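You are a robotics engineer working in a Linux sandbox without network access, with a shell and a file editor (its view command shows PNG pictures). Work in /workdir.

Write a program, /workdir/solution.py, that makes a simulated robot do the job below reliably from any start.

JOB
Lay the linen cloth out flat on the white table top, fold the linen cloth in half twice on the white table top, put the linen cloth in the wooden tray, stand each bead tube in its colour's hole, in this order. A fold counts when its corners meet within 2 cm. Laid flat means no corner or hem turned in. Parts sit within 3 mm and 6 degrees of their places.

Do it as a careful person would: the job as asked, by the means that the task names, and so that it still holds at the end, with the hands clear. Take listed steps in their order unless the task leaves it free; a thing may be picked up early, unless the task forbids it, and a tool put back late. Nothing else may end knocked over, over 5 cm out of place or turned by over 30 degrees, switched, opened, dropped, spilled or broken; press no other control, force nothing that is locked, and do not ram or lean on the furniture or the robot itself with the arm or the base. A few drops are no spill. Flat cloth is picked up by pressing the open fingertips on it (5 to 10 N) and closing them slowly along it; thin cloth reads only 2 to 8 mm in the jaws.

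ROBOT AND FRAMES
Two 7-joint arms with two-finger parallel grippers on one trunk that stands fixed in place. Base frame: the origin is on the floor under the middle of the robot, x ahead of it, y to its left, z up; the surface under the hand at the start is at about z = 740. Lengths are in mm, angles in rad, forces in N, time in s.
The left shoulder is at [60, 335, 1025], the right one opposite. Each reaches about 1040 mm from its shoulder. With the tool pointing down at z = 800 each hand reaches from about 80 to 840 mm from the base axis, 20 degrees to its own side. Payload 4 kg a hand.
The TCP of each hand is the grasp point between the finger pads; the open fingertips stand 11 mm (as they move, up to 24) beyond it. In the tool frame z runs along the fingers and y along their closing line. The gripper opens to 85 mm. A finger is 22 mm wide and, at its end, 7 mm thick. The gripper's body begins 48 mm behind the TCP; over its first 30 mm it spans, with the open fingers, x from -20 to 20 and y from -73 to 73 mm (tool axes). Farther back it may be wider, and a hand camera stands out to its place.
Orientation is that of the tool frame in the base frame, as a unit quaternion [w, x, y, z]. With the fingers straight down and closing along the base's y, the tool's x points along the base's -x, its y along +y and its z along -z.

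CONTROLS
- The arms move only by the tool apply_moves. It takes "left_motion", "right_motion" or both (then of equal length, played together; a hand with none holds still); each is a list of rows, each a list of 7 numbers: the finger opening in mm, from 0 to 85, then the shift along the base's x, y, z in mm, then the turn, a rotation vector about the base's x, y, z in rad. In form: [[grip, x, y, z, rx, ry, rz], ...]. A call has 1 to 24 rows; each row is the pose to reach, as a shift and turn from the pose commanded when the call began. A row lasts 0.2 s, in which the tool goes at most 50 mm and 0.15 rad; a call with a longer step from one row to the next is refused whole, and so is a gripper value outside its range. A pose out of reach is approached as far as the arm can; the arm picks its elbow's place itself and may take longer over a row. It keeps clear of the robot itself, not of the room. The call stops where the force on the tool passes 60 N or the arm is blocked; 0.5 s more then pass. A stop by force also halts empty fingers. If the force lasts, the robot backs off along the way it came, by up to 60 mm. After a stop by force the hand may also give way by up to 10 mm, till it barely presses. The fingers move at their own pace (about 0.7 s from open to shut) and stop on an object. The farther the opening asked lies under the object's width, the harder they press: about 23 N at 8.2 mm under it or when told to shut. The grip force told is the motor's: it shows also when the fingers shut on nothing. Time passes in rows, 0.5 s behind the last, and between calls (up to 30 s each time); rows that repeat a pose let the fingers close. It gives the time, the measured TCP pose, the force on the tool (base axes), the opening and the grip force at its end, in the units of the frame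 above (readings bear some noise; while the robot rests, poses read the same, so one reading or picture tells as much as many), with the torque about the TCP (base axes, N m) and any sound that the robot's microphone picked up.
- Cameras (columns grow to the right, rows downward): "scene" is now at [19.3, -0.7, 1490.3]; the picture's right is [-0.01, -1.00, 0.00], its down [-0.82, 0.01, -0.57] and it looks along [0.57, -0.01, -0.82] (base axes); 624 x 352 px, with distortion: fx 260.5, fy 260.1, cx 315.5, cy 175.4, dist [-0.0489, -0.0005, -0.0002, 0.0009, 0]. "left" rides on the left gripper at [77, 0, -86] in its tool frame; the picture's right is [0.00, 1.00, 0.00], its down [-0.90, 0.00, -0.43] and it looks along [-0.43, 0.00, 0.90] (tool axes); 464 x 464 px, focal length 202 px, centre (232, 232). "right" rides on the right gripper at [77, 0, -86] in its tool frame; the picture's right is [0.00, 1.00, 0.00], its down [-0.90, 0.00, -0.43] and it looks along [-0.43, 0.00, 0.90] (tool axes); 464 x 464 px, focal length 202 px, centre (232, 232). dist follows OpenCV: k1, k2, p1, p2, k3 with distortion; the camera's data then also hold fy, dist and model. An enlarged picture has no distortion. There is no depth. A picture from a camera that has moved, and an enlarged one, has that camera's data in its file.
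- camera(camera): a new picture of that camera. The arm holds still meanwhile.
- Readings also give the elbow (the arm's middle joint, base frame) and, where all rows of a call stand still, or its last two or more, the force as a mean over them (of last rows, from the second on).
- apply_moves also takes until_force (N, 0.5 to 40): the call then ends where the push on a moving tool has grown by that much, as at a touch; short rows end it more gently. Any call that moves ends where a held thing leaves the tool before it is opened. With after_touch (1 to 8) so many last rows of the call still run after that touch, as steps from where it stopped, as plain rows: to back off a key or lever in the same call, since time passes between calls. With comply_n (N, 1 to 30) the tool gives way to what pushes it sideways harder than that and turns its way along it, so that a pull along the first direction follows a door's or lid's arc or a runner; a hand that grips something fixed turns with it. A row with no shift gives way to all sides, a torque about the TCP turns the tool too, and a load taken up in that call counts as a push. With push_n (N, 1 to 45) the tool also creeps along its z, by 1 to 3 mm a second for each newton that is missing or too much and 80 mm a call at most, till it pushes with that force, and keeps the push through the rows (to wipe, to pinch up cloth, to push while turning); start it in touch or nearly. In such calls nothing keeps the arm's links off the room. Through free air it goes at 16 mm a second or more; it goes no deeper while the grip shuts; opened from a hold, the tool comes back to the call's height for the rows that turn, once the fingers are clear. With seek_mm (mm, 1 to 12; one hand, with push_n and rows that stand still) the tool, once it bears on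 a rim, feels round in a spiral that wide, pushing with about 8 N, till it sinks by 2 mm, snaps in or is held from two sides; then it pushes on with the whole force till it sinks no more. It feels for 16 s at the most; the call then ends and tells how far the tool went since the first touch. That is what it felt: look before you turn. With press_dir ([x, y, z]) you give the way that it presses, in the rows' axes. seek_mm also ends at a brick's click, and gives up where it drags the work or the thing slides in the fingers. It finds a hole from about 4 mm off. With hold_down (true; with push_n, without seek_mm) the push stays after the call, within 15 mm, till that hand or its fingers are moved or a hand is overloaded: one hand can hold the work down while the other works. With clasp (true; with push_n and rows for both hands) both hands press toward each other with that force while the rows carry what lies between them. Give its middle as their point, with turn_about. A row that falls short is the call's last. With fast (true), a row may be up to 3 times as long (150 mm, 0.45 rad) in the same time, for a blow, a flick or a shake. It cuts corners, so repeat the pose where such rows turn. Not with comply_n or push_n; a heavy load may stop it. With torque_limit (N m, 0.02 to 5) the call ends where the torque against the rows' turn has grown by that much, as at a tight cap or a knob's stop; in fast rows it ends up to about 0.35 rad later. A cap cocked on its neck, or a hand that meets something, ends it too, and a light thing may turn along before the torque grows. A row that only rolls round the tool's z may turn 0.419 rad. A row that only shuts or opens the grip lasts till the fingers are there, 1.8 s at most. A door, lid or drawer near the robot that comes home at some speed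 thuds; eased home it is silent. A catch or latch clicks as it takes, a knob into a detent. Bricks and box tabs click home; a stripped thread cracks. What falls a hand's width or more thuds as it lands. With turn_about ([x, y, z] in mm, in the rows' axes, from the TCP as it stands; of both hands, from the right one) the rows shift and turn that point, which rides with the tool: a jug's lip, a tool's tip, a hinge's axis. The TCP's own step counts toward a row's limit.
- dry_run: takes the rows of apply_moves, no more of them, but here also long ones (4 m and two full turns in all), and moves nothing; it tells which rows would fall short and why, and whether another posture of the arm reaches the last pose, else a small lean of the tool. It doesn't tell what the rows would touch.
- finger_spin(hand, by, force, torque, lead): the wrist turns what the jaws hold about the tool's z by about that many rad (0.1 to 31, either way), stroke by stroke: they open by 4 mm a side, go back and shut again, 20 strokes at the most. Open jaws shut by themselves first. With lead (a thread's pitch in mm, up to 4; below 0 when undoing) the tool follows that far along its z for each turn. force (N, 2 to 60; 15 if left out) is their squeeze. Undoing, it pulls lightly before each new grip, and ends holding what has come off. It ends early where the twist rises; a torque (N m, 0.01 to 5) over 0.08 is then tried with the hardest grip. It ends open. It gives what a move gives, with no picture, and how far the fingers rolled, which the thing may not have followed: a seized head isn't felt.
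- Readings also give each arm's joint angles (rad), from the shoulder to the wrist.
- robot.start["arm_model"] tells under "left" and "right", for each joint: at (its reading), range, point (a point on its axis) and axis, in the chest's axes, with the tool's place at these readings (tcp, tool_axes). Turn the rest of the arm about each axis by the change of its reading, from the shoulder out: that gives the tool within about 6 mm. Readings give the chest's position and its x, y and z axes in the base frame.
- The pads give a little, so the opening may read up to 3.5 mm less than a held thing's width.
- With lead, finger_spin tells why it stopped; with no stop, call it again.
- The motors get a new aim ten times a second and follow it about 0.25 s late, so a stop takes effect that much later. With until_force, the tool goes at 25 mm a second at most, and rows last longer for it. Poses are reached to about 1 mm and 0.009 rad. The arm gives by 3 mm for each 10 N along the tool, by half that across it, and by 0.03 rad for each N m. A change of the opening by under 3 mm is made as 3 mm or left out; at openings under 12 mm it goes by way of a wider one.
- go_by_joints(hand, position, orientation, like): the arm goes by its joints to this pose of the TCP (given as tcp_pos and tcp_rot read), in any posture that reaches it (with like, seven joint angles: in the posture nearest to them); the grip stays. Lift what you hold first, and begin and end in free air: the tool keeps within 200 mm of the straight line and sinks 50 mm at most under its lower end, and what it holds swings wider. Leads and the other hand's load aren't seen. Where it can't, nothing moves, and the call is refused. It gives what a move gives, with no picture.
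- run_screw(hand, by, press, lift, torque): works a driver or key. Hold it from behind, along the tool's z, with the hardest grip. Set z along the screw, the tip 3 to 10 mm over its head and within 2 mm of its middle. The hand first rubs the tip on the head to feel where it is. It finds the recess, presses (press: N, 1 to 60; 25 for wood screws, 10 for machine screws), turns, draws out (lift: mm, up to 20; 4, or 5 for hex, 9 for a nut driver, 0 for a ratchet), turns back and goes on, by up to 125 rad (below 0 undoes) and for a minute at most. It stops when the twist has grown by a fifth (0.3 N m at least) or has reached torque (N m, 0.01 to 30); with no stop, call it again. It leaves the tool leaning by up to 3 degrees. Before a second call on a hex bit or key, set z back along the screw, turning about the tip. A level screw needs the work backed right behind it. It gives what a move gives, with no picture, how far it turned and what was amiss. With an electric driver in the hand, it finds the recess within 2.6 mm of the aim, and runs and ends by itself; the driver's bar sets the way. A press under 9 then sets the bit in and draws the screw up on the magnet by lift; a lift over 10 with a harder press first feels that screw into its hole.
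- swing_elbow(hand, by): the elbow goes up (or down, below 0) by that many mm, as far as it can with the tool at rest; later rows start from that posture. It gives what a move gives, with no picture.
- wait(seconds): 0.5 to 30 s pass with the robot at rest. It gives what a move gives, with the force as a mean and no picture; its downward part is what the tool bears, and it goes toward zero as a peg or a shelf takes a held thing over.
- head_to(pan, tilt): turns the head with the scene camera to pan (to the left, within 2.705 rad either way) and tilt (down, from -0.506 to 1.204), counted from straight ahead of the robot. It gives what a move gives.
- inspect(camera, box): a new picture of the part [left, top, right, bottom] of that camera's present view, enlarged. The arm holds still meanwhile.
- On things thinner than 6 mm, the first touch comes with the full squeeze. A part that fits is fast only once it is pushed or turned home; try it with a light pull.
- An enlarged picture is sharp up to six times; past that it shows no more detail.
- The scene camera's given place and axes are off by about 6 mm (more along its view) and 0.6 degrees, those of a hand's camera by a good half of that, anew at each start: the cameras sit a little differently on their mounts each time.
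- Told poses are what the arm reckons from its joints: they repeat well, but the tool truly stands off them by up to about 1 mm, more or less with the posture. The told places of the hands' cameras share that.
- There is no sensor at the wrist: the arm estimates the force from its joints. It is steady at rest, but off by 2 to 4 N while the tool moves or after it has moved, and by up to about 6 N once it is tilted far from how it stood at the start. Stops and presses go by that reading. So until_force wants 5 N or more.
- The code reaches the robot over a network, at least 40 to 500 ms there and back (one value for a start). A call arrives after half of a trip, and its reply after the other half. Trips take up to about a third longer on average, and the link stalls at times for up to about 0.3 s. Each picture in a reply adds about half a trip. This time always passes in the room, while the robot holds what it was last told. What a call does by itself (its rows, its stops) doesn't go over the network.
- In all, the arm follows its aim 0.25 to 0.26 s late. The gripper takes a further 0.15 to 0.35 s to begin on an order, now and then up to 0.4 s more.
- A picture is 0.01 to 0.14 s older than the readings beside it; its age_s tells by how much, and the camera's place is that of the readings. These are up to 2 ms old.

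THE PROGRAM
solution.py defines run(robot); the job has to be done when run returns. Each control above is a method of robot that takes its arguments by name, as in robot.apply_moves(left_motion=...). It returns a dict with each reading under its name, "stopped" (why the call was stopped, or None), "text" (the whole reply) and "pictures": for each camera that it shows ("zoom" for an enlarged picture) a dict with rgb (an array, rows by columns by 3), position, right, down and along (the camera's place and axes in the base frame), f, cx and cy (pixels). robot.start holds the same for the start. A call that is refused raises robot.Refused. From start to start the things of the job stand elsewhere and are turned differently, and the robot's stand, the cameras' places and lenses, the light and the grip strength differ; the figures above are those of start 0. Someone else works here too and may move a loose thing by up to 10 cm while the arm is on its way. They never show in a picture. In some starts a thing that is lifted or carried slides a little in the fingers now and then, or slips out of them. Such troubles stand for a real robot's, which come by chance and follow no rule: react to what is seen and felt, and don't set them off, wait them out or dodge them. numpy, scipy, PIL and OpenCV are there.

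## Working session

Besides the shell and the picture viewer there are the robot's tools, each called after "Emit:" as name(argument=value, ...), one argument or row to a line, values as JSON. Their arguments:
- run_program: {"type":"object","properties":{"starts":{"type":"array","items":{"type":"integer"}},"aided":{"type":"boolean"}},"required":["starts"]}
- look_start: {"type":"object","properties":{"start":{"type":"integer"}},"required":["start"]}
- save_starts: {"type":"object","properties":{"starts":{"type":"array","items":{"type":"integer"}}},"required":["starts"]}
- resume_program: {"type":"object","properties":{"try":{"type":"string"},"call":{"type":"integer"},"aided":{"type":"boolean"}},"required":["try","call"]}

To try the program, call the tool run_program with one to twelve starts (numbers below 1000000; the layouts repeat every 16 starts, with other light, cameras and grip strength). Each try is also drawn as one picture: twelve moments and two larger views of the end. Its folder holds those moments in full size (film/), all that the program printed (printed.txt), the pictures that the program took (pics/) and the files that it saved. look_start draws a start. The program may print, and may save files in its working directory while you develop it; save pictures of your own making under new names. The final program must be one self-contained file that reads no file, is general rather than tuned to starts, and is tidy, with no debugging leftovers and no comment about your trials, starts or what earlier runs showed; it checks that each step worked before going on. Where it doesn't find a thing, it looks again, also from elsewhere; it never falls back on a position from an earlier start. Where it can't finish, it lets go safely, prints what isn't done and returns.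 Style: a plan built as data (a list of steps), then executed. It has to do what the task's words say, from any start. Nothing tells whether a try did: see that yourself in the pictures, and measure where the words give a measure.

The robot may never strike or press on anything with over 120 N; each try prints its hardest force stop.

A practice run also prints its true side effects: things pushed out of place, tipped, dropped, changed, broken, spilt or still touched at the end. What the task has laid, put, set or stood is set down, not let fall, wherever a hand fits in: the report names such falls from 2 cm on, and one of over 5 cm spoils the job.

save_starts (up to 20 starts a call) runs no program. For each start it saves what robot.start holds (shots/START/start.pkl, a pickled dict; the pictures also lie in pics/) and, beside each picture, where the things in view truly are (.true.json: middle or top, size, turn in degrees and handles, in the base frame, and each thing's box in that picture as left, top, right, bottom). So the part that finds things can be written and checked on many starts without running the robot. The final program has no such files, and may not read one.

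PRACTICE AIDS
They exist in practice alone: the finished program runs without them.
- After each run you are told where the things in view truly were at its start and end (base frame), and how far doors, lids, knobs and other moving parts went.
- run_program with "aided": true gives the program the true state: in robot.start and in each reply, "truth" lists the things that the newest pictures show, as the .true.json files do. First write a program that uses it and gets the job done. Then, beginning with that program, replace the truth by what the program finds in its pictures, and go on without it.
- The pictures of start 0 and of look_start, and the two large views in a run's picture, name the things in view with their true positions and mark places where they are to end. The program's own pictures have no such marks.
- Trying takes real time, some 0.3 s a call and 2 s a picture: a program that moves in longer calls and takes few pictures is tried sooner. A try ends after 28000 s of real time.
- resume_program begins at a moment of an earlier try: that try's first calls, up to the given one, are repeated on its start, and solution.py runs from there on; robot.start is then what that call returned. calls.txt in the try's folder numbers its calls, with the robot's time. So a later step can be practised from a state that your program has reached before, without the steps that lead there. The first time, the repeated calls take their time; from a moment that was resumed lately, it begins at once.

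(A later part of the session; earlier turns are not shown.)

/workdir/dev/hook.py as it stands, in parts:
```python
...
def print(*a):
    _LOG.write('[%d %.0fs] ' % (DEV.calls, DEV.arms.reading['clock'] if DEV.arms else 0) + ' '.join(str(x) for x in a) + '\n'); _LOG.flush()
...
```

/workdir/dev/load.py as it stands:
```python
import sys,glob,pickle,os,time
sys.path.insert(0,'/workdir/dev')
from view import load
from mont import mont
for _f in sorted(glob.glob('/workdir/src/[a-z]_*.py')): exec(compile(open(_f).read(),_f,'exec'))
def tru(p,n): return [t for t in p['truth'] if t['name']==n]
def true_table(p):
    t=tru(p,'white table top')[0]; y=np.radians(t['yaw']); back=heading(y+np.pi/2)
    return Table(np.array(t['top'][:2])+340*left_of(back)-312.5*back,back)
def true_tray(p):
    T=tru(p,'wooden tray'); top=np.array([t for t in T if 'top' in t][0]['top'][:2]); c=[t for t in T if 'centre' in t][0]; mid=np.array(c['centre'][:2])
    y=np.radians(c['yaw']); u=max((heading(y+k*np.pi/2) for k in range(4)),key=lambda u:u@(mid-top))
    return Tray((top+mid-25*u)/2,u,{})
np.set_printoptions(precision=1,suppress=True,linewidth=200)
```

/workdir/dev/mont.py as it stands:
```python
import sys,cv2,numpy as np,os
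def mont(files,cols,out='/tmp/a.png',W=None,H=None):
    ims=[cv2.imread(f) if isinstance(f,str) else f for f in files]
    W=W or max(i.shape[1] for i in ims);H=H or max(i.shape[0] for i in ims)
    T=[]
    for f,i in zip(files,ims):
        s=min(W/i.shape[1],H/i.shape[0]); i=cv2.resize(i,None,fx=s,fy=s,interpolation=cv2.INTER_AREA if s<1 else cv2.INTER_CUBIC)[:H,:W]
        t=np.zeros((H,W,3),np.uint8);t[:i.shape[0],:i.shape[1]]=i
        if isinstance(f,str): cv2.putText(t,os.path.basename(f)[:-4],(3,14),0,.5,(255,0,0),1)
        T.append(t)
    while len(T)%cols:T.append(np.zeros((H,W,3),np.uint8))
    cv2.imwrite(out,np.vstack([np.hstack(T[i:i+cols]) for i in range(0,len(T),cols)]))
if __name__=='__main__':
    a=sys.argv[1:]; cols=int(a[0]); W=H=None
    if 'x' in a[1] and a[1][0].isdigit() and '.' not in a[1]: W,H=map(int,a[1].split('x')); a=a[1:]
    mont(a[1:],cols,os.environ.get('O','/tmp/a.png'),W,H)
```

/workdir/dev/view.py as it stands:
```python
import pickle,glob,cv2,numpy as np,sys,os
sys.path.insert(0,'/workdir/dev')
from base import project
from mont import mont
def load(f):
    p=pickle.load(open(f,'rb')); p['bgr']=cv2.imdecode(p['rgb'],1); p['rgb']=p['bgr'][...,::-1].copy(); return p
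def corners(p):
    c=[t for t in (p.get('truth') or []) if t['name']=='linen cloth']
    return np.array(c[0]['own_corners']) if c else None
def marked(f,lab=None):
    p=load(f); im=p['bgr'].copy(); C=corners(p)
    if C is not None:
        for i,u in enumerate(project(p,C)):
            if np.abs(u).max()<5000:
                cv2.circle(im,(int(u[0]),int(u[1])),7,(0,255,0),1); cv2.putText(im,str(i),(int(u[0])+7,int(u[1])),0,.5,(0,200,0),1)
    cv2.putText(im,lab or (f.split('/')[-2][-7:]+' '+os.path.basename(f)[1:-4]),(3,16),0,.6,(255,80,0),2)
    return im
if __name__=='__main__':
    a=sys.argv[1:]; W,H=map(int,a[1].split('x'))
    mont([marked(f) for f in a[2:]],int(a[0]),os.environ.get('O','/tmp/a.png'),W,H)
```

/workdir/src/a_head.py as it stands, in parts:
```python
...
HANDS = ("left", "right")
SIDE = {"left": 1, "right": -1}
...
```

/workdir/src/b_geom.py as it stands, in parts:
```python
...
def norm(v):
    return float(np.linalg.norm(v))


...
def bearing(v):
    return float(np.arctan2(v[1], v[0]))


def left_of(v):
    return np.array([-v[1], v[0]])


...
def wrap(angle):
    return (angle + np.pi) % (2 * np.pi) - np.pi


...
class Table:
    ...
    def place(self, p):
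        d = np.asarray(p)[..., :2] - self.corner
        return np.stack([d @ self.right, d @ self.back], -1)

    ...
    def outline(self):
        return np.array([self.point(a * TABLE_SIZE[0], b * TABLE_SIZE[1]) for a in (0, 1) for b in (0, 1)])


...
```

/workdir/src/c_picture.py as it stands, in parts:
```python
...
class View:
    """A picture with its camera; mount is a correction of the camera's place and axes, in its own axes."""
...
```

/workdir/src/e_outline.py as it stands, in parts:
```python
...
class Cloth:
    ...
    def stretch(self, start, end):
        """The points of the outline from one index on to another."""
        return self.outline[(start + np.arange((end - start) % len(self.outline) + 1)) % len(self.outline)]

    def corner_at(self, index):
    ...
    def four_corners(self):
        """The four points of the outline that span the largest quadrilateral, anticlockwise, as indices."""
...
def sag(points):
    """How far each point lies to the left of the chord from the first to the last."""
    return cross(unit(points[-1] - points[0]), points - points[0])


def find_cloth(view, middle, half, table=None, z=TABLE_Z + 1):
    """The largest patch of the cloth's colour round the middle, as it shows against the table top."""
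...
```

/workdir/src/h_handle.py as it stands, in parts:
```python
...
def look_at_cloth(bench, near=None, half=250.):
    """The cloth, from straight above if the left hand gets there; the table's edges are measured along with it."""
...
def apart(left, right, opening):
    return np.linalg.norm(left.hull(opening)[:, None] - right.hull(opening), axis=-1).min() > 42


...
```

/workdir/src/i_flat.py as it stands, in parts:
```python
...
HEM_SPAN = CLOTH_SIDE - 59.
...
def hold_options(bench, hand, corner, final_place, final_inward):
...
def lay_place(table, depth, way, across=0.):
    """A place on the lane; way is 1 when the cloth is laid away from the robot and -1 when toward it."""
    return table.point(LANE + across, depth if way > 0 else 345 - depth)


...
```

View /tmp/b.png

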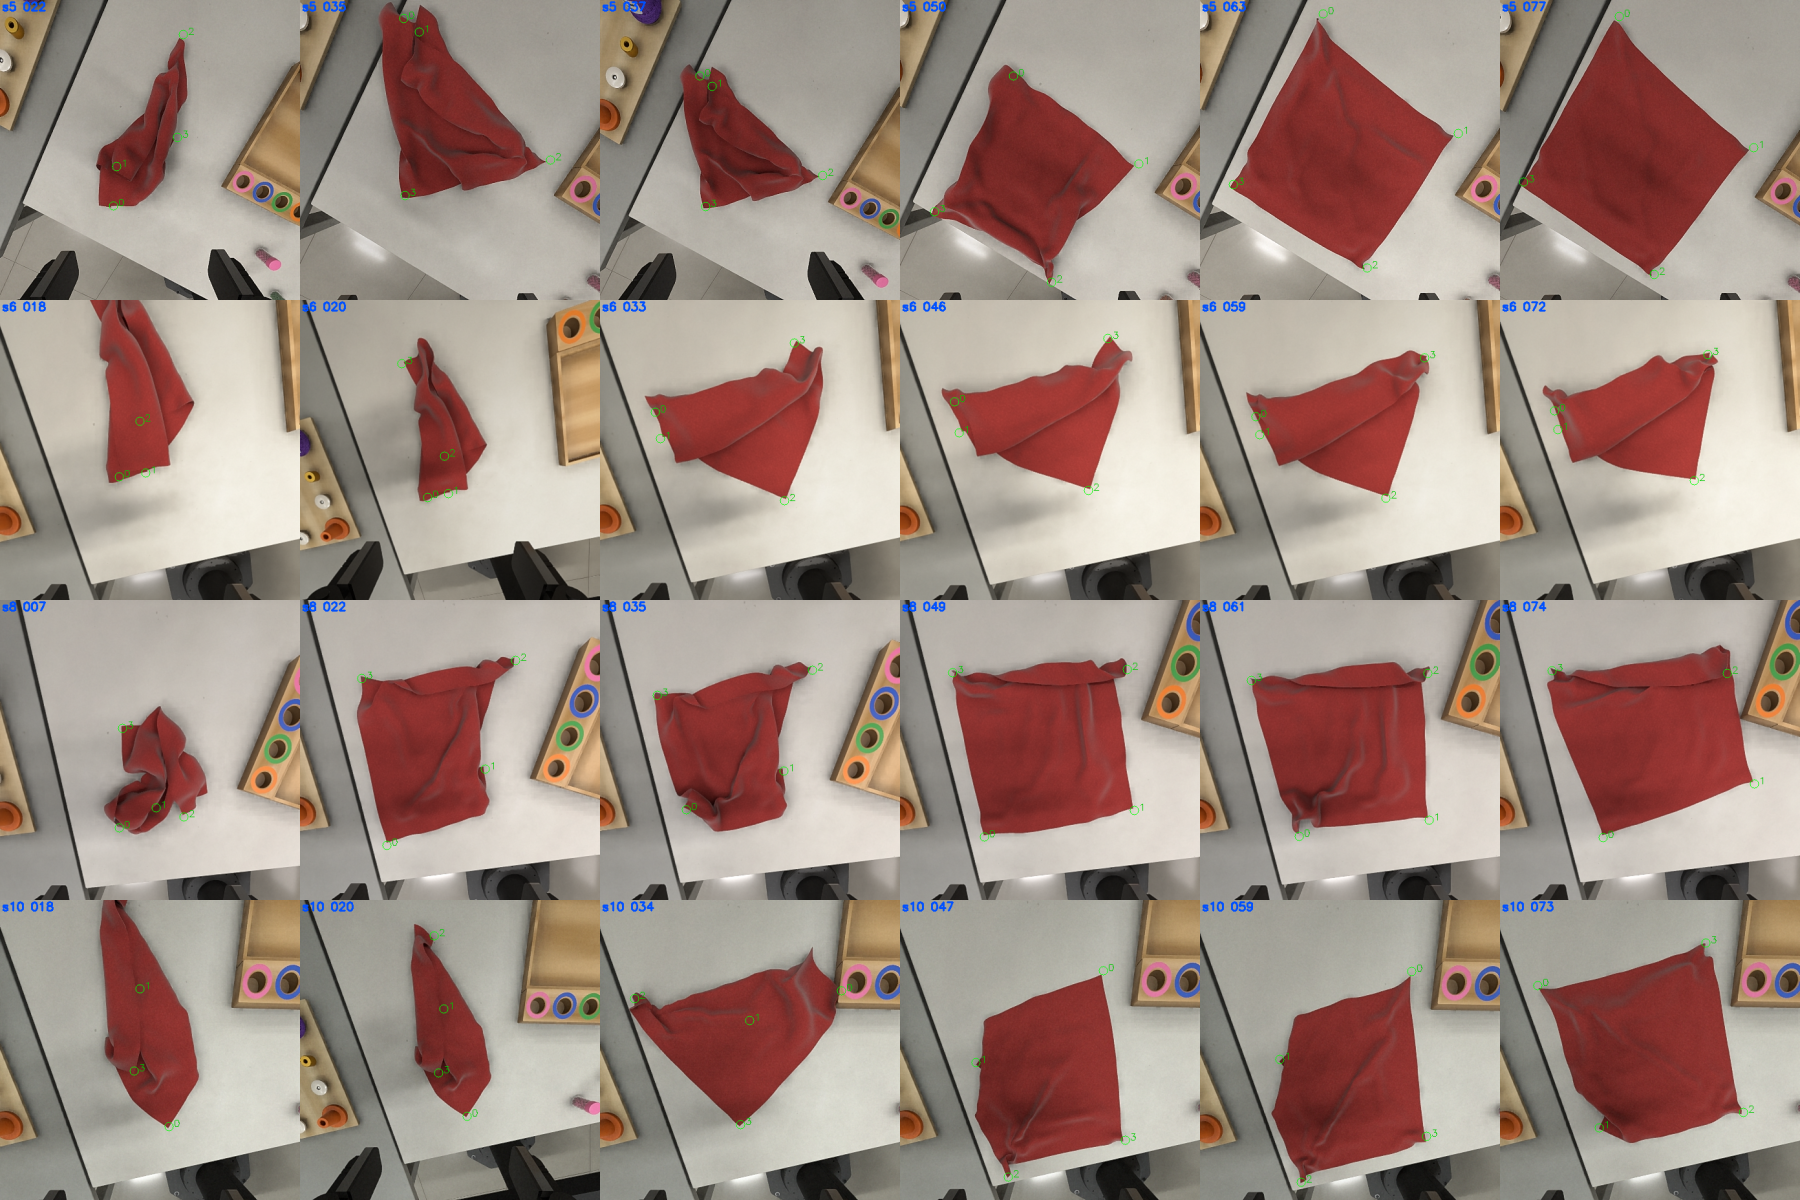

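View /tmp/a.png

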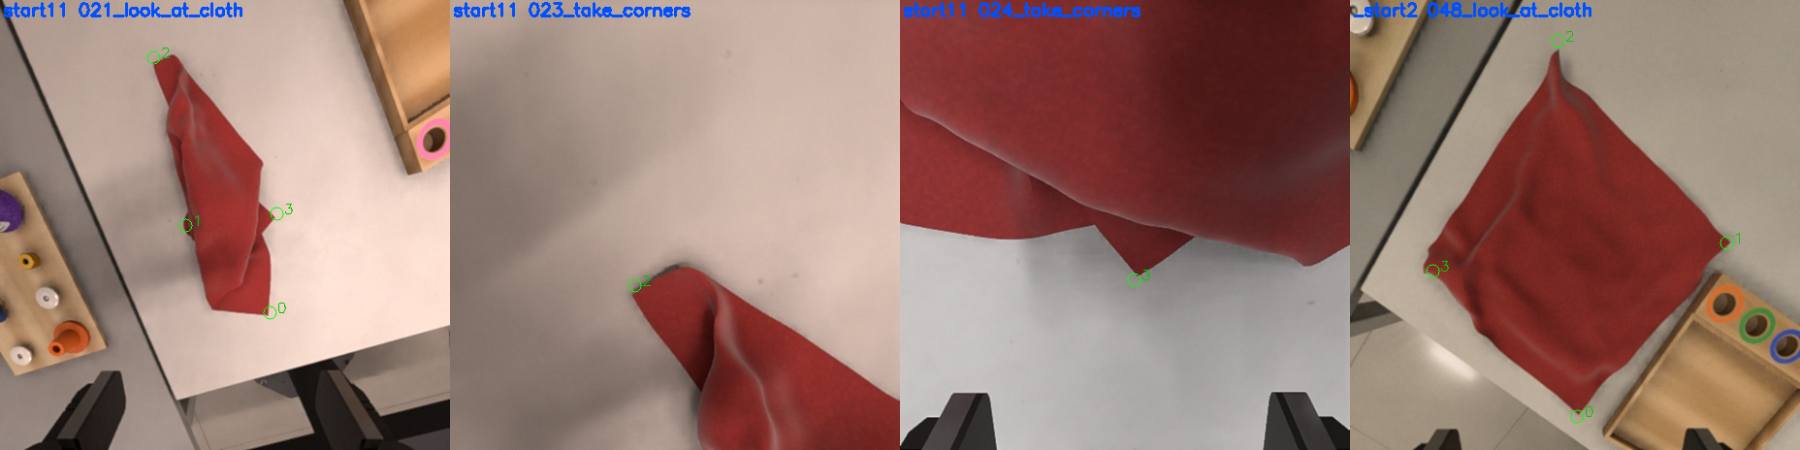

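```bash
cd /workdir; cat > /tmp/t.py <<'EOF'
exec(open('/workdir/dev/load.py').read())
from view import corners
for s in (1,5,13,4,2):
  for f in sorted(glob.glob(f'runs/020_start{s}/d*look_at_cloth.pkl'))[-2:]:
    p=load(f); C=corners(p); T=true_table(p)
    v=View(p,'left'); c=find_cloth(v,C[:,:2].mean(0),310,T); P=c.outline[c.four_corners()]
    print(f[-34:-18],'sides',np.linalg.norm(C-np.roll(C,1,0),axis=1),'diag',np.linalg.norm(C[:2]-C[2:],axis=1),'z',C[:,2]-740,'| seen',np.linalg.norm(P-np.roll(P,1,0),axis=1),np.linalg.norm(P[:2]-P[2:],axis=1),[int(c.corner_at(i).angle) for i in c.four_corners()])
print(tru(p,'linen cloth'))
EOF
python3 /tmp/t.py; grep -h pinched runs/020_start*/log.txt | sed 's/.*pinched//' | tr '\n' ' ' | sed "s/'left'/l/g; s/'right'/r/g; s/[(),]//g"; sed -n 1,200p dev/common.py | head -120
```

```text
/020_start1/d059 sides [262.6 277.  259.1 259.3] diag [383.7 363.8] z [ 1.  1.  2. 15.] | seen [271.5 253.9 258.2 260.4] [362.4 375.7] [84, 60, 68, 85]
/020_start1/d069 sides [274.4 276.1 273.2 273.2] diag [390.  385.7] z [1. 1. 1. 1.] | seen [269.4 266.7 268.1 268.6] [376.4 382.2] [84, 81, 93, 86]
/020_start5/d063 sides [268.9 250.3 259.9 271. ] diag [371. 371.] z [ 6.  3. 11.  2.] | seen [259.2 250.4 267.3 271.1] [367.5 373.2] [94, 77, 79, 48]
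/020_start5/d077 sides [272.7 265.8 268.2 274. ] diag [384.6 379.5] z [1. 2. 8. 2.] | seen [267.1 262.2 272.4 274.6] [378.2 382.7] [90, 77, 80, 78]
020_start13/d047 sides [248.3 254.1 264.2 272.3] diag [369.2 365. ] z [5. 2. 6. 1.] | seen [252.9 263.2 271.7 252.3] [362.8 372.4] [94, 82, 94, 48]
020_start13/d057 sides [265.  273.1 268.4 270.9] diag [387.5 374.2] z [2. 2. 2. 1.] | seen [265.7 268.7 265.1 271.3] [386.1 370.9] [87, 93, 84, 91]
/020_start4/d061 sides [267.6 234.2 255.4 257.4] diag [372.7 343.9] z [ 1.  1.  6. 15.] | seen [267.1 241.6 251.  259.2] [370.6 349.2] [58, 42, 65, 94]
/020_start4/d074 sides [256.5 272.5 251.2 253.8] diag [366.3 364.7] z [1. 1. 1. 1.] | seen [270.3 252.9 259.  253.9] [366.7 366. ] [86, 31, 82, 80]
/020_start2/d035 sides [144.  176.2 260.7 200.8] diag [268.9 270.9] z [ 1.  6. 12.  2.] | seen [209.8 166.1 257.4 208.9] [310.6 285.1] [92, 92, 61, 85]
/020_start2/d048 sides [241.1 261.8 248.5 244.4] diag [373.7 328.1] z [ 9.  1. 13.  1.] | seen [261.7 250.1 243.4 250.7] [339.  371.3] [88, 38, 97, 80]
[{'name': 'linen cloth', 'centre': [725.0, 257.0, 744.0], 'corners': [[536.0, 267.0, 749.0], [722.0, 82.0, 754.0], [909.0, 244.0, 753.0], [732.0, 420.0, 749.0]], 'top_z': 762.0, 'own_corners': [[536.0, 267.0, 749.0], [721.0, 82.0, 741.0], [909.0, 244.0, 753.0], [730.0, 410.0, 741.0]], 'lies_open': 0.87}]
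 [l 4.8 r 1.6]  [l 2.0 r 2.3]  [l 2.0 r 2.0]  [l 2.0 r 2.0]  [l 1.5 r 2.3]  [l 1.9 r 1.9]  [l 2.3 r 1.9]  [l 1.9 r 1.9]  [l 7.6]  [l 7.6 r 1.6]  [l 5.6 r 1.6]  [l 2.0 r 0.4]  [l 2.4 r 2.0]  [l 1.9]  [l 3.2 r 2.4]  [l 1.2 r 2.0]  [l 2.0 r 1.6]  [l 5.2 r 1.6]  [l 2.0 r 5.9]  [l 2.0 r 1.6]  [l 2.4]  [l 2.4 r 1.6]  [l 0.3 r 1.9]  [l 1.9 r 8.4]  [l 1.9 r 1.9]  [l 2.9]  [l 9.6 r 1.7]  [l 2.0 r 2.0]  [l 2.0 r 2.3]  [l 1.7 r 2.0]  [l 4.0]  [l 2.0 r 2.0]  [l 2.0 r 2.4]  [l 2.0 r 1.6]  [l 2.3]  [l 3.1 r 2.1]  [l 3.1 r 2.3]  [l 3.1 r 2.9]  [l 4.7 r 2.9]  [l 1.5 r 2.0]  [l 2.0 r 2.0]  [l 2.0 r 2.4]  [l 2.9]  [l 3.6 r 1.6] def table(b):
    t=thing(b.r.start,'white table top')[0]; y=np.radians(t['yaw']); left=-dirv(y); back=dirv(y+np.pi/2)
    o=v3(t['top'])+340*left-312.5*back
    return o,-left,back
def nip(b,h,q,g=40,f=9,z0=746):
    low=11*np.sin(np.linalg.norm(q[4:]))
    b.go({h:[at(q,z=795),at(q,z=795),at(q,z=z0+low)]},g=g)
    b.call('apply_moves',**{h+'_motion':[[float(x),0,0,0,0,0,0] for x in [g,g,g,g]+list(np.arange(g-10,11,-10))+[0,0]]},push_n=f,press_dir=[0,0,-1]); b.grip[h]=0
def rise(b,hs,dz=30):
    b.call('apply_moves',**{h+'_motion':[[b.grip[h],0,0,dz*k/2,0,0,0] for k in(1,2)] for h in hs})
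def grab(b,h,tip,into,depth=26,g=44):
    for k in range(3):
        q=pinch_pose(h,tip+depth*into,az(into)); R=rot_of(q)
        hov=at(q,q[:3]-100*R[:,2]-25*R[:,0])
        b.go({h:[at(b.q(h),z=max(b.q(h)[2],850)),at(hov,z=max(hov[2],850)),hov]},g=60)
        pic=b.zoom_at(h,v3(tip,740),90,'close'); V=vertices(outline(pic,tip,110)); v=min(V,key=lambda w:np.linalg.norm(w['tip']-tip))
        tip,into=v['tip'],v['into']; q=pinch_pose(h,tip+depth*into,az(into))
        nip(b,h,q,g); rise(b,[h],40)
        if b.gap(h)>1.2: return wrap(q[3]-az(into))
def seq(L): return {h:[p[h] for p in L] for h in L[0]}
def look(b,tag,cen=None):
    b.go({h:[leaning(h,at(b.q(h),z=max(b.q(h)[2],860))[:3],b.q(h)[3])] for h in SG})
    b.go({'right':[pose([380,-380,980],0.,(.1,0))]})
    c=b.survey(b.corners().mean(0) if cen is None else cen,tag); C=b.corners()
    print(tag,'t%d'%b.last['clock'],np.round(C).astype(int).tolist(),b.cloth()['lies_open'],b.cloth()['top_z'],'area',round(area(c)),'d',[round(np.linalg.norm(C[i]-C[j])) for i,j in((0,1),(3,2),(0,3),(1,2),(0,2),(1,3))])
    return c
def lay7(b,rel):
    o,rt,bk=table(b); b.truth=b.r.start['truth']
    b.home('left'); b.home('right')
    C=b.corners()
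    grab(b,'left',C[0,:2],unit(C[:,:2].mean(0)-C[0,:2]))
    q=b.q('left'); b.go({'left':[at(q,q[:2]+[-25,35],z=770)]},step=15)
    b.cam('left'); C=b.corners()
    grab(b,'right',C[3,:2],unit(C[:,:2].mean(0)-C[3,:2]))
    def pair(s,z,span,lim=700):
        P={}
        for h,sg in(('left',-1),('right',1)):
            p=o+145*rt+s*bk+sg*span/2*rt; p[2]=z
            P[h]=leaning(h,p,near_yaw(h,p,az(bk+sg*rt)),lim=lim)
        return P
    s0=0
    b.go({h:[leaning(h,at(b.q(h),z=950)[:3],b.q(h)[3])] for h in SG},step=40)
    b.go(seq([pair(s0,1030,180)]),step=40)
    b.go(seq([pair(s0,1030,215)]),step=8,until_force=5); span=np.linalg.norm(b.tip('left')-b.tip('right')); b.st('taut %d'%span)
    L=[pair(s0+30,990,span),pair(s0+130,900,span),pair(s0+220,810,span),pair(s0+270,765,span),pair(s0+300,{'press':745,'low':750}[rel],span)]
    b.go(seq(L),step=25); b.st('laid')
    if rel=='press':
        b.call('apply_moves',**{h+'_motion':[[float(x),0,0,0,0,0,0] for x in [0,0,14,24,34,44,44]] for h in SG},push_n=5,press_dir=[0,0,-1]); b.grip={h:44. for h in SG}
    else: b.go({h:[b.q(h)]*4 for h in SG},g=44)
    rise(b,SG,40)
def strokes(b,I):
    for i in I:
        C=b.corners(); u=unit((C[i]-C.mean(0))[:2]); p=C[i,:2]-30*u; q=pinch_pose('left',p,az(u)+np.pi/2)
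        b.go({'left':[at(q,z=800),at(q,z=746)]},g=0)
        b.call('apply_moves',left_motion=[[0,float(u[0]*k),float(u[1]*k),0,0,0,0] for k in(0,0,0,5,10,15,20)],push_n=4,press_dir=[0,0,-1]); rise(b,['left'],50)
def nip2(b,Q,g,f=9,z0=746,st=10):
    b.go({h:[at(q,z=795),at(q,z=795),at(q,z=z0+11*np.sin(np.linalg.norm(q[4:])))] for h,q in Q.items()},g=g)
    b.call('apply_moves',**{h+'_motion':[[float(x),0,0,0,0,0,0] for x in [g,g,g,g]+list(np.arange(g-st,11,-st))+[0,0]] for h in Q},push_n=f,press_dir=[0,0,-1])
    for h in Q: b.grip[h]=0
def tr(b,tag,P):
    b.zoom_at('scene',P,190,tag); print(tag,[b.gap(h) for h in SG],np.round(b.corners()).astype(int).tolist())
def shift(Q,d,z,tilt=None):
    P={}
    for h,q in Q.items():
        P[h]=at(q,q[:2]+d[:2],z=z)
        if tilt is not None: P[h][4:]+=tilt[:2]
        while reach(h,P[h])>705: P[h][4:]+=.02*dirv(radial(h,P[h]))[:2]
    return P
def drape(b,Q,u,s0,s1,hang,z1,tilt,floor=740):
    mid=lambda:np.mean([b.tip(h) for h in Q],0)
    rise(b,list(Q),30); b.go(seq([shift(Q,0*u,820),shift(Q,s0*u,floor+hang+25)]),step=25); b.call('wait',seconds=.5); tr(b,'hang',mid()-[0,0,70])
    L=[shift(Q,(s0+(s1-s0)*t)*u,z,-u*tilt*t) for t,z in((.12,floor+hang-5),(.45,floor+hang*.6),(.8,floor+hang*.25),(1,z1))]
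    b.go(seq(L),step=18); tr(b,'down',mid())
    b.go({h:[L[-1][h]]*3 for h in Q},g=30)
    b.go(seq([shift(L[-1],15*u,z1+12),shift(L[-1],25*u,z1+60)]),step=15)
PATHS={'steep':lambda H:[(0,H+25),(23,H-5),(85,H*.6),(152,H*.25),(190,14)],
 'shallow':lambda H:[(0,H+12),(70,H-12),(115,H-40),(170,H-85),(215,14)],
 'long':lambda H:[(0,H+12),(40,H-10),(100,H*.55),(160,H*.25),(260,14)],
 'vshallow':lambda H:[(0,H+8),(110,H-14),(170,H-40),(230,H-85),(270,14)]}
def offs(b,u,pairs):
    C=b.corners(); w=np.array([-u[1],u[0],0]); return [[int(round((C[i]-C[j])@a)) for a in(u,w,UP)] for i,j in pairs]
def lay(b,Q,u,end,name,H,step=22):
    P=PATHS[name](H); d=end-np.mean([q[:3] for q in Q.values()],0)-P[-1][0]*u
    b.go(seq([shift({h:b.q(h) for h in Q},0*u,740+H+25),shift(Q,d,740+H+25)]),step=35); b.call('wait',seconds=.5); hz=b.corners()[:,2]-740
    b.go(seq([shift(Q,d+s*u,740+z) for s,z in P]),step=step); return hz
def letgo(b,hs,u,z,sweep=40):
    Q={h:b.q(h) for h in hs}; b.go({h:[Q[h]]*3 for h in hs},g=30)
    b.go(seq([shift(Q,sweep*u,z),shift(Q,(sweep+10)*u,z+60)]),step=15)
def over_edge(b,Q,o,bk,H,lat):
    m=np.mean([q[:3] for q in Q.values()],0); rt=np.array([bk[1],-bk[0],0]); d=(o+lat*rt)-m; d[2]=0
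    b.go(seq([shift({h:b.q(h) for h in Q},0*bk,740+H+25),shift(Q,d-50*bk,740+H+25)]),step=35); b.call('wait',seconds=.5); print('hang',[b.gap(h) for h in Q],np.round(b.corners()[:,2]-740))
    b.go(seq([shift(Q,d+s*bk,740+z) for s,z in((-50,H-45),(10,55),(80,35),(150,16))]),step=22)
def turned(Q,a):
    m=np.mean([q[:2] for q in Q.values()],0); R=rv([0,0,a])[:2,:2]
    return {h:np.r_[m+R@(q[:2]-m),q[2],q[3]+a,R@q[4:]] for h,q in Q.items()}
def modes(C,ax):
    ay=np.array([-ax[1],ax[0],0]); f=lambda v:[int(round(v@ax)),int(round(v@ay))]
    return 'D',f((C[0]+C[2]-C[1]-C[3])/2),'layer',f((C[1]+C[2]-C[0]-C[3])/2),'side',f((C[0]+C[1]-C[2]-C[3])/2),'MAX',round(max(np.linalg.norm(a-c) for a in C for c in C))
def press_open(b,hs,g,f,d=np.zeros(3)):
    b.call('apply_moves',**{h+'_motion':[[float(x),float(d[0]*x/2),float(d[1]*x/2),0,0,0,0] for x in [0,0,0]+list(np.linspace(14,g,int(g/11)))+[g,g]] for h in hs},push_n=f,press_dir=[0,0,-1])
    for h in hs: b.grip[h]=g
    rise(b,hs,50)
def fold1(b,g=64,f=12,ins=18):
    o,rt,bk=table(b)
    for k in range(3):
        C=b.corners(); C[:,2]=740
        mid=C.mean(0); w=unit(unit(C[2]-C[0])+unit(C[3]-C[1])); half=((C[2]+C[3]-C[0]-C[1])@w)/4
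        Q={'left':pose(mid-(half-ins)*w,az(-w)),'right':pose(mid+(half-ins)*w,az(-w))}; u=np.array([-w[1],w[0],0])
        b.go({h:[at(Q[h],z=880 if k==0 else 795)] for h in SG},g=g); nip2(b,Q,g,f); gs=[b.gap(h) for h in SG]; rise(b,SG)
        Q={h:at(Q[h],Q[h][:2]-SG[h]*3*w[:2]) for h in SG}; b.go({h:[at(Q[h],z=792)] for h in SG},step=15); b.cam('left','tent'); b.cam('scene')
        d=(b.corners()-mid)@u; print('tent',gs,[b.gap(h) for h in SG],np.round(d))
        if max(abs(d[0]+d[1]),abs(d[2]+d[3]))<13 or k==2: break
        b.go({h:[at(Q[h],z=748)] for h in SG},step=12); press_open(b,list(SG),g+16,6); b.cam('left','reopen'); b.cam('scene')
    Q=turned(Q,wrap(az(rt)-az(w))); over_edge(b,Q,o,bk,137-g/2,150); letgo(b,SG,bk,752,g/2+10); return look(b,'fold1')
```

```bash
cd /workdir; cat > /tmp/t.py <<'EOF'
exec(open('/workdir/dev/load.py').read())
from view import corners
class B(Bench):
    def __init__(s,p):
        s.table=true_table(p); s.tray=true_tray(p) if tru(p,'wooden tray') else None; s.tubes={}
for f in ['runs/020_start6/d046_look_at_cloth.pkl','runs/020_start3/d035_look_at_cloth.pkl']:
    p=load(f); C=corners(p); b=B(p); T=b.table
    v=View(p,'left'); c=find_cloth(v,C[:,:2].mean(0),310,T)
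    for k in c.corners:
        d=np.linalg.norm(C[:,:2]-k.point,axis=1); print(T.place(k.point),'c%d@%d'%(d.argmin(),d.min()),int(k.angle),k.legs,round(k.likeness,2),round(k.blunt,1), int(np.degrees(bearing(k.inward))))
    for first in c.corners:
      for second in c.corners:
        L=norm(second.point-first.point)
        if 135<L<335 and max(first.likeness,second.likeness)>.8 and np.abs(sag(c.stretch(first.index,second.index))).max()<40:
          out=-left_of(second.point-first.point)
          for way,cs in((1,(second,first)),(-1,(first,second))):
            sw=abs(wrap(bearing(way*T.back)-bearing(out)))
            o=[hold_options(b,h,k,lay_place(T,300,way,-SIDE[h]*HEM_SPAN/2),SIDE[h]*T.right-way*T.back) for h,k in zip(HANDS,cs)]
            print('  ',T.place(first.point),T.place(second.point),int(L),way,round(sw,2),[len(x) for x in o],sum(apart(l.pose,r.pose,44) for _,l in o[0] for _,r in o[1]))
EOF
python3 /tmp/t.py
```

```text
[219.7 134.9] c2@4 87 (152, 146) 1.0 1.3 17
[306.7 300.4] c3@40 42 (17, 23) 0.0 7.6 88
[280.3 328.2] c3@3 84 (29, 47) 0.62 2.5 175
[212.1 310.5] c3@67 160 (41, 41) 0.0 11.9 175
[ 49.3 319.3] c0@20 165 (20, 23) 0.0 4.9 158
[ 28.4 322.8] c0@30 60 (20, 65) 0.03 3.3 -130
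[ 38.9 266.2] c1@5 178 (59, 41) 0.0 40.0 -76
[ 51.6 225.7] c1@41 107 (41, 35) 0.21 1.8 -39
   [219.7 134.9] [306.7 300.4] 186 1 2.05 [6, 6] 0
   [219.7 134.9] [306.7 300.4] 186 -1 1.09 [6, 6] 1
   [219.7 134.9] [280.3 328.2] 202 1 1.87 [6, 6] 9
   [219.7 134.9] [280.3 328.2] 202 -1 1.27 [6, 4] 0
   [ 38.9 266.2] [219.7 134.9] 223 1 2.51 [6, 5] 0
   [ 38.9 266.2] [219.7 134.9] 223 -1 0.63 [6, 6] 7
   [ 51.6 225.7] [219.7 134.9] 191 1 2.65 [6, 0] 0
   [ 51.6 225.7] [219.7 134.9] 191 -1 0.49 [6, 6] 0
[303.3 244.6] c0@6 88 (164, 86) 1.0 2.0 91
[247.7 311.5] c0@92 90 (92, 17) 0.37 2.7 174
[-10.  309.5] c2@60 109 (260, 56) 0.22 2.3 -147
[-39.3 257.1] c2@2 77 (50, 26) 0.38 0.6 -69
[-18.2 238.4] c2@25 153 (14, 29) 0.0 0.4 -77
[81.5 88.3] c1@2 93 (185, 203) 0.91 1.9 -13
   [-39.3 257.1] [81.5 88.3] 207 1 2.19 [6, 0] 0
   [-39.3 257.1] [81.5 88.3] 207 -1 0.95 [0, 6] 0
   [-18.2 238.4] [81.5 88.3] 180 1 2.16 [6, 0] 0
   [-18.2 238.4] [81.5 88.3] 180 -1 0.98 [0, 6] 0
   [81.5 88.3] [303.3 244.6] 271 1 2.53 [6, 6] 36
   [81.5 88.3] [303.3 244.6] 271 -1 0.61 [6, 6] 31
```

```bash
cd /workdir; grep -l dry_run runs/*/solution.py dev/*.py | head -3; grep -rh "dry" runs/00[2-9]*/log.txt runs/00[2-9]*/printed.txt 2>/dev/null | head -5 | cut -c1-400; grep -h SHORT runs/020_start2/log.txt | cut -c1-700; cat src/k_tubes.py; python3 dev/view.py 2 450x450 runs/020_start9/$(ls runs/020_start9 | grep look_at | tail -1); cp runs/020_start9/film.png /tmp/b.png; python3 -c "
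import cv2; a=cv2.imread('/tmp/b.png'); print(a.shape)"; ls runs/020_start9/film
```

```text
runs/002_start4/solution.py
[52 152s] SHORT ['left hand out of reach, approached as far as the arm can: row 1 (row 1: the arm would meet the other arm; short by 18.0 mm and 0.0 rad)', 'right hand out of reach, approached as far as the arm can: row 1 (row 1: the arm would meet the other arm; short by 23.0 mm and 0.0 rad)']
# ---------------------------------------------------------------- the bead tubes

TUBE_HAND = "right"
HOLD_HEIGHT = 44.       # above the tube's foot
CARRY_CLEARANCE = 7.


def tube_pose(bench, p, foot_z, lean, opening):
    """A pose that holds a tube standing here, with that lean and with room for the fingers."""
    out = outward(TUBE_HAND, p)
    for twist in sorted(np.arange(-1.4, 1.5, .2), key=abs):
        pose = holding(p, foot_z, out + twist, lean)
        if pose.at(z=850).reach < FULL_REACH + 15 and bench.has_room(pose, opening, 2.):
            return pose
    return None


def holding(p, foot_z, yaw, lean):
    pose = Pose(TUBE_HAND, at_height(p, foot_z + HOLD_HEIGHT), yaw, lean * heading(yaw))
    return replace(pose, tip=pose.tip + 9 * pose.axes[:, 2])


def see_cap(bench, colour, p, z=CAP_Z, half=45.):
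    """Middle of the cap near p, if an upright tube's cap is there at this height."""
    view = bench.arms.close_view(TUBE_HAND, around(p, z, half + 10))
    guess = spot_cap(view, colour, p, half, z=z)
    cap = None if guess is None else measure_cap(view, colour, guess, z)
    print("cap", colour, cap and (cap[0] - p, round(cap[1], 2)))
    return cap[0] if cap and abs(cap[1] - CAP_RADIUS) < 1. else None


def route(bench, start, goal):
    """A way for a tube's foot that keeps low over the open table, as points with their heights."""
    cell = 10.
    grid = np.stack(np.meshgrid(*(np.arange(-20, size + 21, cell) for size in TABLE_SIZE), indexing="ij"), -1)
    places = bench.table.point(grid[..., :1], grid[..., 1:])
    floor = np.maximum(bench.top_at(places, 27.), TABLE_Z)
    over_well = np.abs((places - bench.tray.middle) @ np.array([bench.tray.to_rack, left_of(bench.tray.to_rack)]).T).max(-1) < 105
    toll = 1 + (floor - TABLE_Z) / 7 + 6 * over_well + 12 * ~bench.table.holds(places, 22) \
        + 30 * (np.linalg.norm(places - SHOULDER[TUBE_HAND][:2], axis=-1) > max(norm(p - SHOULDER[TUBE_HAND][:2]) for p in (start, goal)) + 25)
    first, last = (np.unravel_index(np.linalg.norm(places - p, axis=-1).argmin(), floor.shape) for p in (start, goal))
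    came_from, queue = {}, [(0., last, last)]
    while first not in came_from:
        cost, here, before = heapq.heappop(queue)
        if here not in came_from:
            came_from[here] = before
            for dx, dy in np.ndindex(3, 3):
                there = (here[0] + dx - 1, here[1] + dy - 1)
                if 0 <= there[0] < floor.shape[0] and 0 <= there[1] < floor.shape[1]:
                    heapq.heappush(queue, (cost + toll[there] * np.hypot(dx - 1, dy - 1), there, here))
    cells = [first]
    while cells[-1] != last:
        cells.append(came_from[cells[-1]])
    points = gaussian_filter1d(np.array([start, *(places[c] for c in cells), goal]), 1, axis=0, mode="nearest")
    points[0], points[-1] = start, goal
    heights = maximum_filter1d([floor[c] for c in (first, *cells, last)], 3) + CARRY_CLEARANCE
    return np.column_stack([points, heights])[sorted({*range(0, len(points), 2), len(points) - 1})]


def pick_tube(bench, colour):
    """Take the standing tube in the fingers; gives where it stands."""
    arms = bench.arms
    tube = bench.tubes.pop(colour, None)
    if tube is None:
        tube = bench.search(partial(bench.tube_in, colour=colour))
    if tube is None:
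        raise Trouble(f"the {colour} tube was not found")
    needs = [level_pose(TUBE_HAND, p, CAP_Z, outward(TUBE_HAND, p)) for p in (tube, bench.tray.holes[colour])]
    if None in needs:
        raise Trouble(f"the {colour} tube is out of reach")
    lean = max(norm(pose.lean) for pose in needs)
    arms.travel(holding(tube, TABLE_Z + 60, outward(TUBE_HAND, tube), lean), opening=60)
    tube = see_cap(bench, colour, tube)
    if tube is None:
        raise Trouble(f"the {colour} tube does not stand where it was seen")
    pose = tube_pose(bench, tube, TABLE_Z, lean, 44) or tube_pose(bench, tube, TABLE_Z, lean + .3, 36)
    if pose is None:
        raise Trouble(f"there is no room for the fingers round the {colour} tube")
    arms.move(*[pose.at(z=CAP_Z + 14)] * 2, opening=44)
    if arms.move(pose, until_force=7):
        raise Trouble(f"the fingers met something beside the {colour} tube")
    arms.grip([TUBE_HAND], 10)
    if not 16 < arms.gap(TUBE_HAND) < 28:
        raise Trouble(f"the fingers did not get the {colour} tube")
    return tube


def carry_tube(bench, start, goal):
    """Take the held tube, low over the table, to just above the goal."""
    now = bench.arms.pose(TUBE_HAND)
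    lean = norm(now.lean)
    end = tube_pose(bench, goal, HOLE_FLOOR_Z, lean, 34) or holding(goal, HOLE_FLOOR_Z, outward(TUBE_HAND, goal), lean)
    way = route(bench, start, goal)
    twists = np.linspace(now.twist, end.twist, len(way))
    bench.arms.move(*(holding(p, p[2], outward(TUBE_HAND, p) + twist, lean) for p, twist in zip(way, twists)), step=32)


def stand_tube(bench, colour):
    arms = bench.arms
    tube = pick_tube(bench, colour)
    for _ in range(3):
        hole = bench.tray.holes[colour]
        carry_tube(bench, tube, hole)
        tube = hole
        now = arms.pose(TUBE_HAND)
        back = now.shifted(-28 * heading(now.yaw))
        ring = find_rings(arms.close_view(TUBE_HAND, around(hole, RACK_Z, 50)), hole, 45).get(colour)
        print("ring", None if ring is None else ring - hole)
        if ring is not None:
            break
        arms.move(now.at(z=900))
        bench.tray = bench.tray_in(arms.view(TUBE_HAND)) or bench.tray
    else:
        raise Trouble(f"the {colour} hole was not seen")
    bench.tray = bench.tray.shifted(ring - hole)
    seated = holding(ring, HOLE_FLOOR_Z, now.yaw, norm(now.lean))
    arms.move(*[seated.at(z=seated.tip[2] + RACK_Z - HOLE_FLOOR_Z + 6)] * 2)
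    arms.move(seated.at(z=seated.tip[2] - 3), step=5, until_force=6)
    print("down", arms.pose(TUBE_HAND).tip - seated.tip)
    if arms.pose(TUBE_HAND).tip[2] > seated.tip[2] + 12:
        arms.rows({TUBE_HAND: [[10, 0, 0, 0, 0, 0, 0]] * 3}, push_n=9, seek_mm=6, press_dir=[0, 0, -1], until_force=40)
        print("seek", arms.pose(TUBE_HAND).tip - seated.tip)
    arms.grip([TUBE_HAND], 36)
    arms.rise([TUBE_HAND], 50)
    cap = see_cap(bench, colour, ring, HOLE_FLOOR_Z + TUBE_HEIGHT)
    if cap is None or norm(cap - ring) > 3.5:
        raise Trouble(f"the {colour} tube does not sit in its hole")
    bench.placed.add(colour)
    bench.tubes[colour] = ring


(1000, 1280, 3)
00_0s.png
01_13s.png
02_14s.png
03_27s.png
04_35s.png
05_46s.png
06_53s.png
07_72s.png
08_77s.png
09_94s.png
10_104s.png
11_112s.png
```

```bash
cd /workdir; grep -n -B3 -A6 dry_run runs/002_start4/solution.py | head -50; head -c 2500 runs/002_start4/printed.txt; python3 dev/mont.py 2 640x480 runs/020_start9/film/11_112s.png runs/020_start2/film/11*.png runs/020_start11/film/1[01]*.png
```

```text
72-    p=b.cam('scene');u=project(p,c)
73-    z=b.zoom('scene',[u[0]-50,u[1]-50,u[0]+50,u[1]+50]); print(z['rgb'].shape)
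74-    z=b.zoom('scene',[u[0]-52,u[1]-30,u[0]+52,u[1]+30]); print(z['rgb'].shape)
75:    o=robot.dry_run(left_motion=[[85,600,-200,-200,0,0,0]]); print(o)
76-    o=robot.wait(seconds=1); print(o)
dict_keys(['stopped', 'text', 'clock', 'left_tcp_pos', 'left_tcp_rot', 'left_ft_force', 'left_torque', 'left_finger_gap', 'left_grasp_force', 'left_joint angles', 'left_elbow', 'right_tcp_pos', 'right_tcp_rot', 'right_ft_force', 'right_torque', 'right_finger_gap', 'right_grasp_force', 'right_joint angles', 'right_elbow', 'chest position', 'chest axes', 'head pan, tilt', 'truth', 'pictures', 'arm_model'])
[{'name': 'linen cloth', 'centre': [567.0, 162.0, 760.0], 'corners': [[514.0, 107.0, 741.0], [571.0, 68.0, 744.0], [663.0, 206.0, 765.0], [492.0, 226.0, 755.0]], 'top_z': 792.0, 'own_corners': [[488.0, 203.0, 762.0], [552.0, 154.0, 741.0], [514.0, 107.0, 741.0], [656.0, 209.0, 741.0]], 'lies_open': 0.23}, {'name': 'white table top', 'top': [672.0, 23.0, 740.0], 'size': [680.0, 625.0], 'yaw': -90.0}, {'name': 'wooden tray', 'top': [670.0, -54.0, 745.0], 'size': [174.0, 174.0], 'yaw': 165.0}, {'name': 'wooden tray', 'centre': [663.0, -78.0, 754.0], 'size': [184.0, 234.0, 28.0], 'yaw': 165.0, 'tilt': 0, 'foot_top_z': [740.0, 768.0]}, {'name': 'bead tube', 'centre': [460.0, -34.0, 768.0], 'size': [24.0, 24.0, 56.0], 'yaw': -60.0, 'tilt': 0, 'foot_top_z': [740.0, 796.0]}, {'name': 'bead tube', 'centre': [493.0, -203.0, 768.0], 'size': [24.0, 24.0, 56.0], 'yaw': -27.0, 'tilt': 0, 'foot_top_z': [740.0, 796.0]}, {'name': 'bead tube', 'centre': [737.0, -282.0, 768.0], 'size': [24.0, 24.0, 56.0], 'yaw': -27.0, 'tilt': 0, 'foot_top_z': [740.0, 796.0]}, {'name': 'bead tube', 'centre': [562.0, -262.0, 768.0], 'size': [24.0, 24.0, 56.0], 'yaw': 70.0, 'tilt': 0, 'foot_top_z': [740.0, 796.0]},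 {'name': 'cone holder', 'centre': [513.0, 468.0, 774.0], 'size': [50.0, 50.0, 46.0], 'yaw': -90.0, 'tilt': 0, 'foot_top_z': [751.0, 797.0]}, {'name': 'tension disc', 'centre': [577.0, 468.0, 762.0], 'size': [30.0, 30.0, 7.0], 'yaw': -90.0, 'tilt': 0, 'foot_top_z': [759.0, 766.0]}, {'name': 'tension weight', 'centre': [629.0, 468.0, 759.0], 'size': [21.0, 21.0, 16.0], 'yaw': -90.0, 'tilt': 0, 'foot_top_z': [751.0, 767.0]}, {'name': 'violet cord cone', 'centre': [693.0, 468.0, 813.0], 'size': [52.0, 52.0, 125.0], 'yaw': -90.0, 'tilt': 0, 'foot_top_z': [751.0, 876.0]}, {'name': 'spooler parts board', 'centre': [605.0, 508.0, 757.0], 'size': [156.0, 250.0, 35.0], 'yaw': -90.0, 'tilt': 0, 'foot_top_z': [740.0, 775.0]}, {'name': 'tension disc', 'centre': [511.0, 548.0, 762.0], 'size': [30.0, 30.0, 7.0], 'yaw': -90.0, 'tilt': 0, 'foot_top_z': [759.0, 766.0]}, {'name': 'guide arm', 'centre'
```

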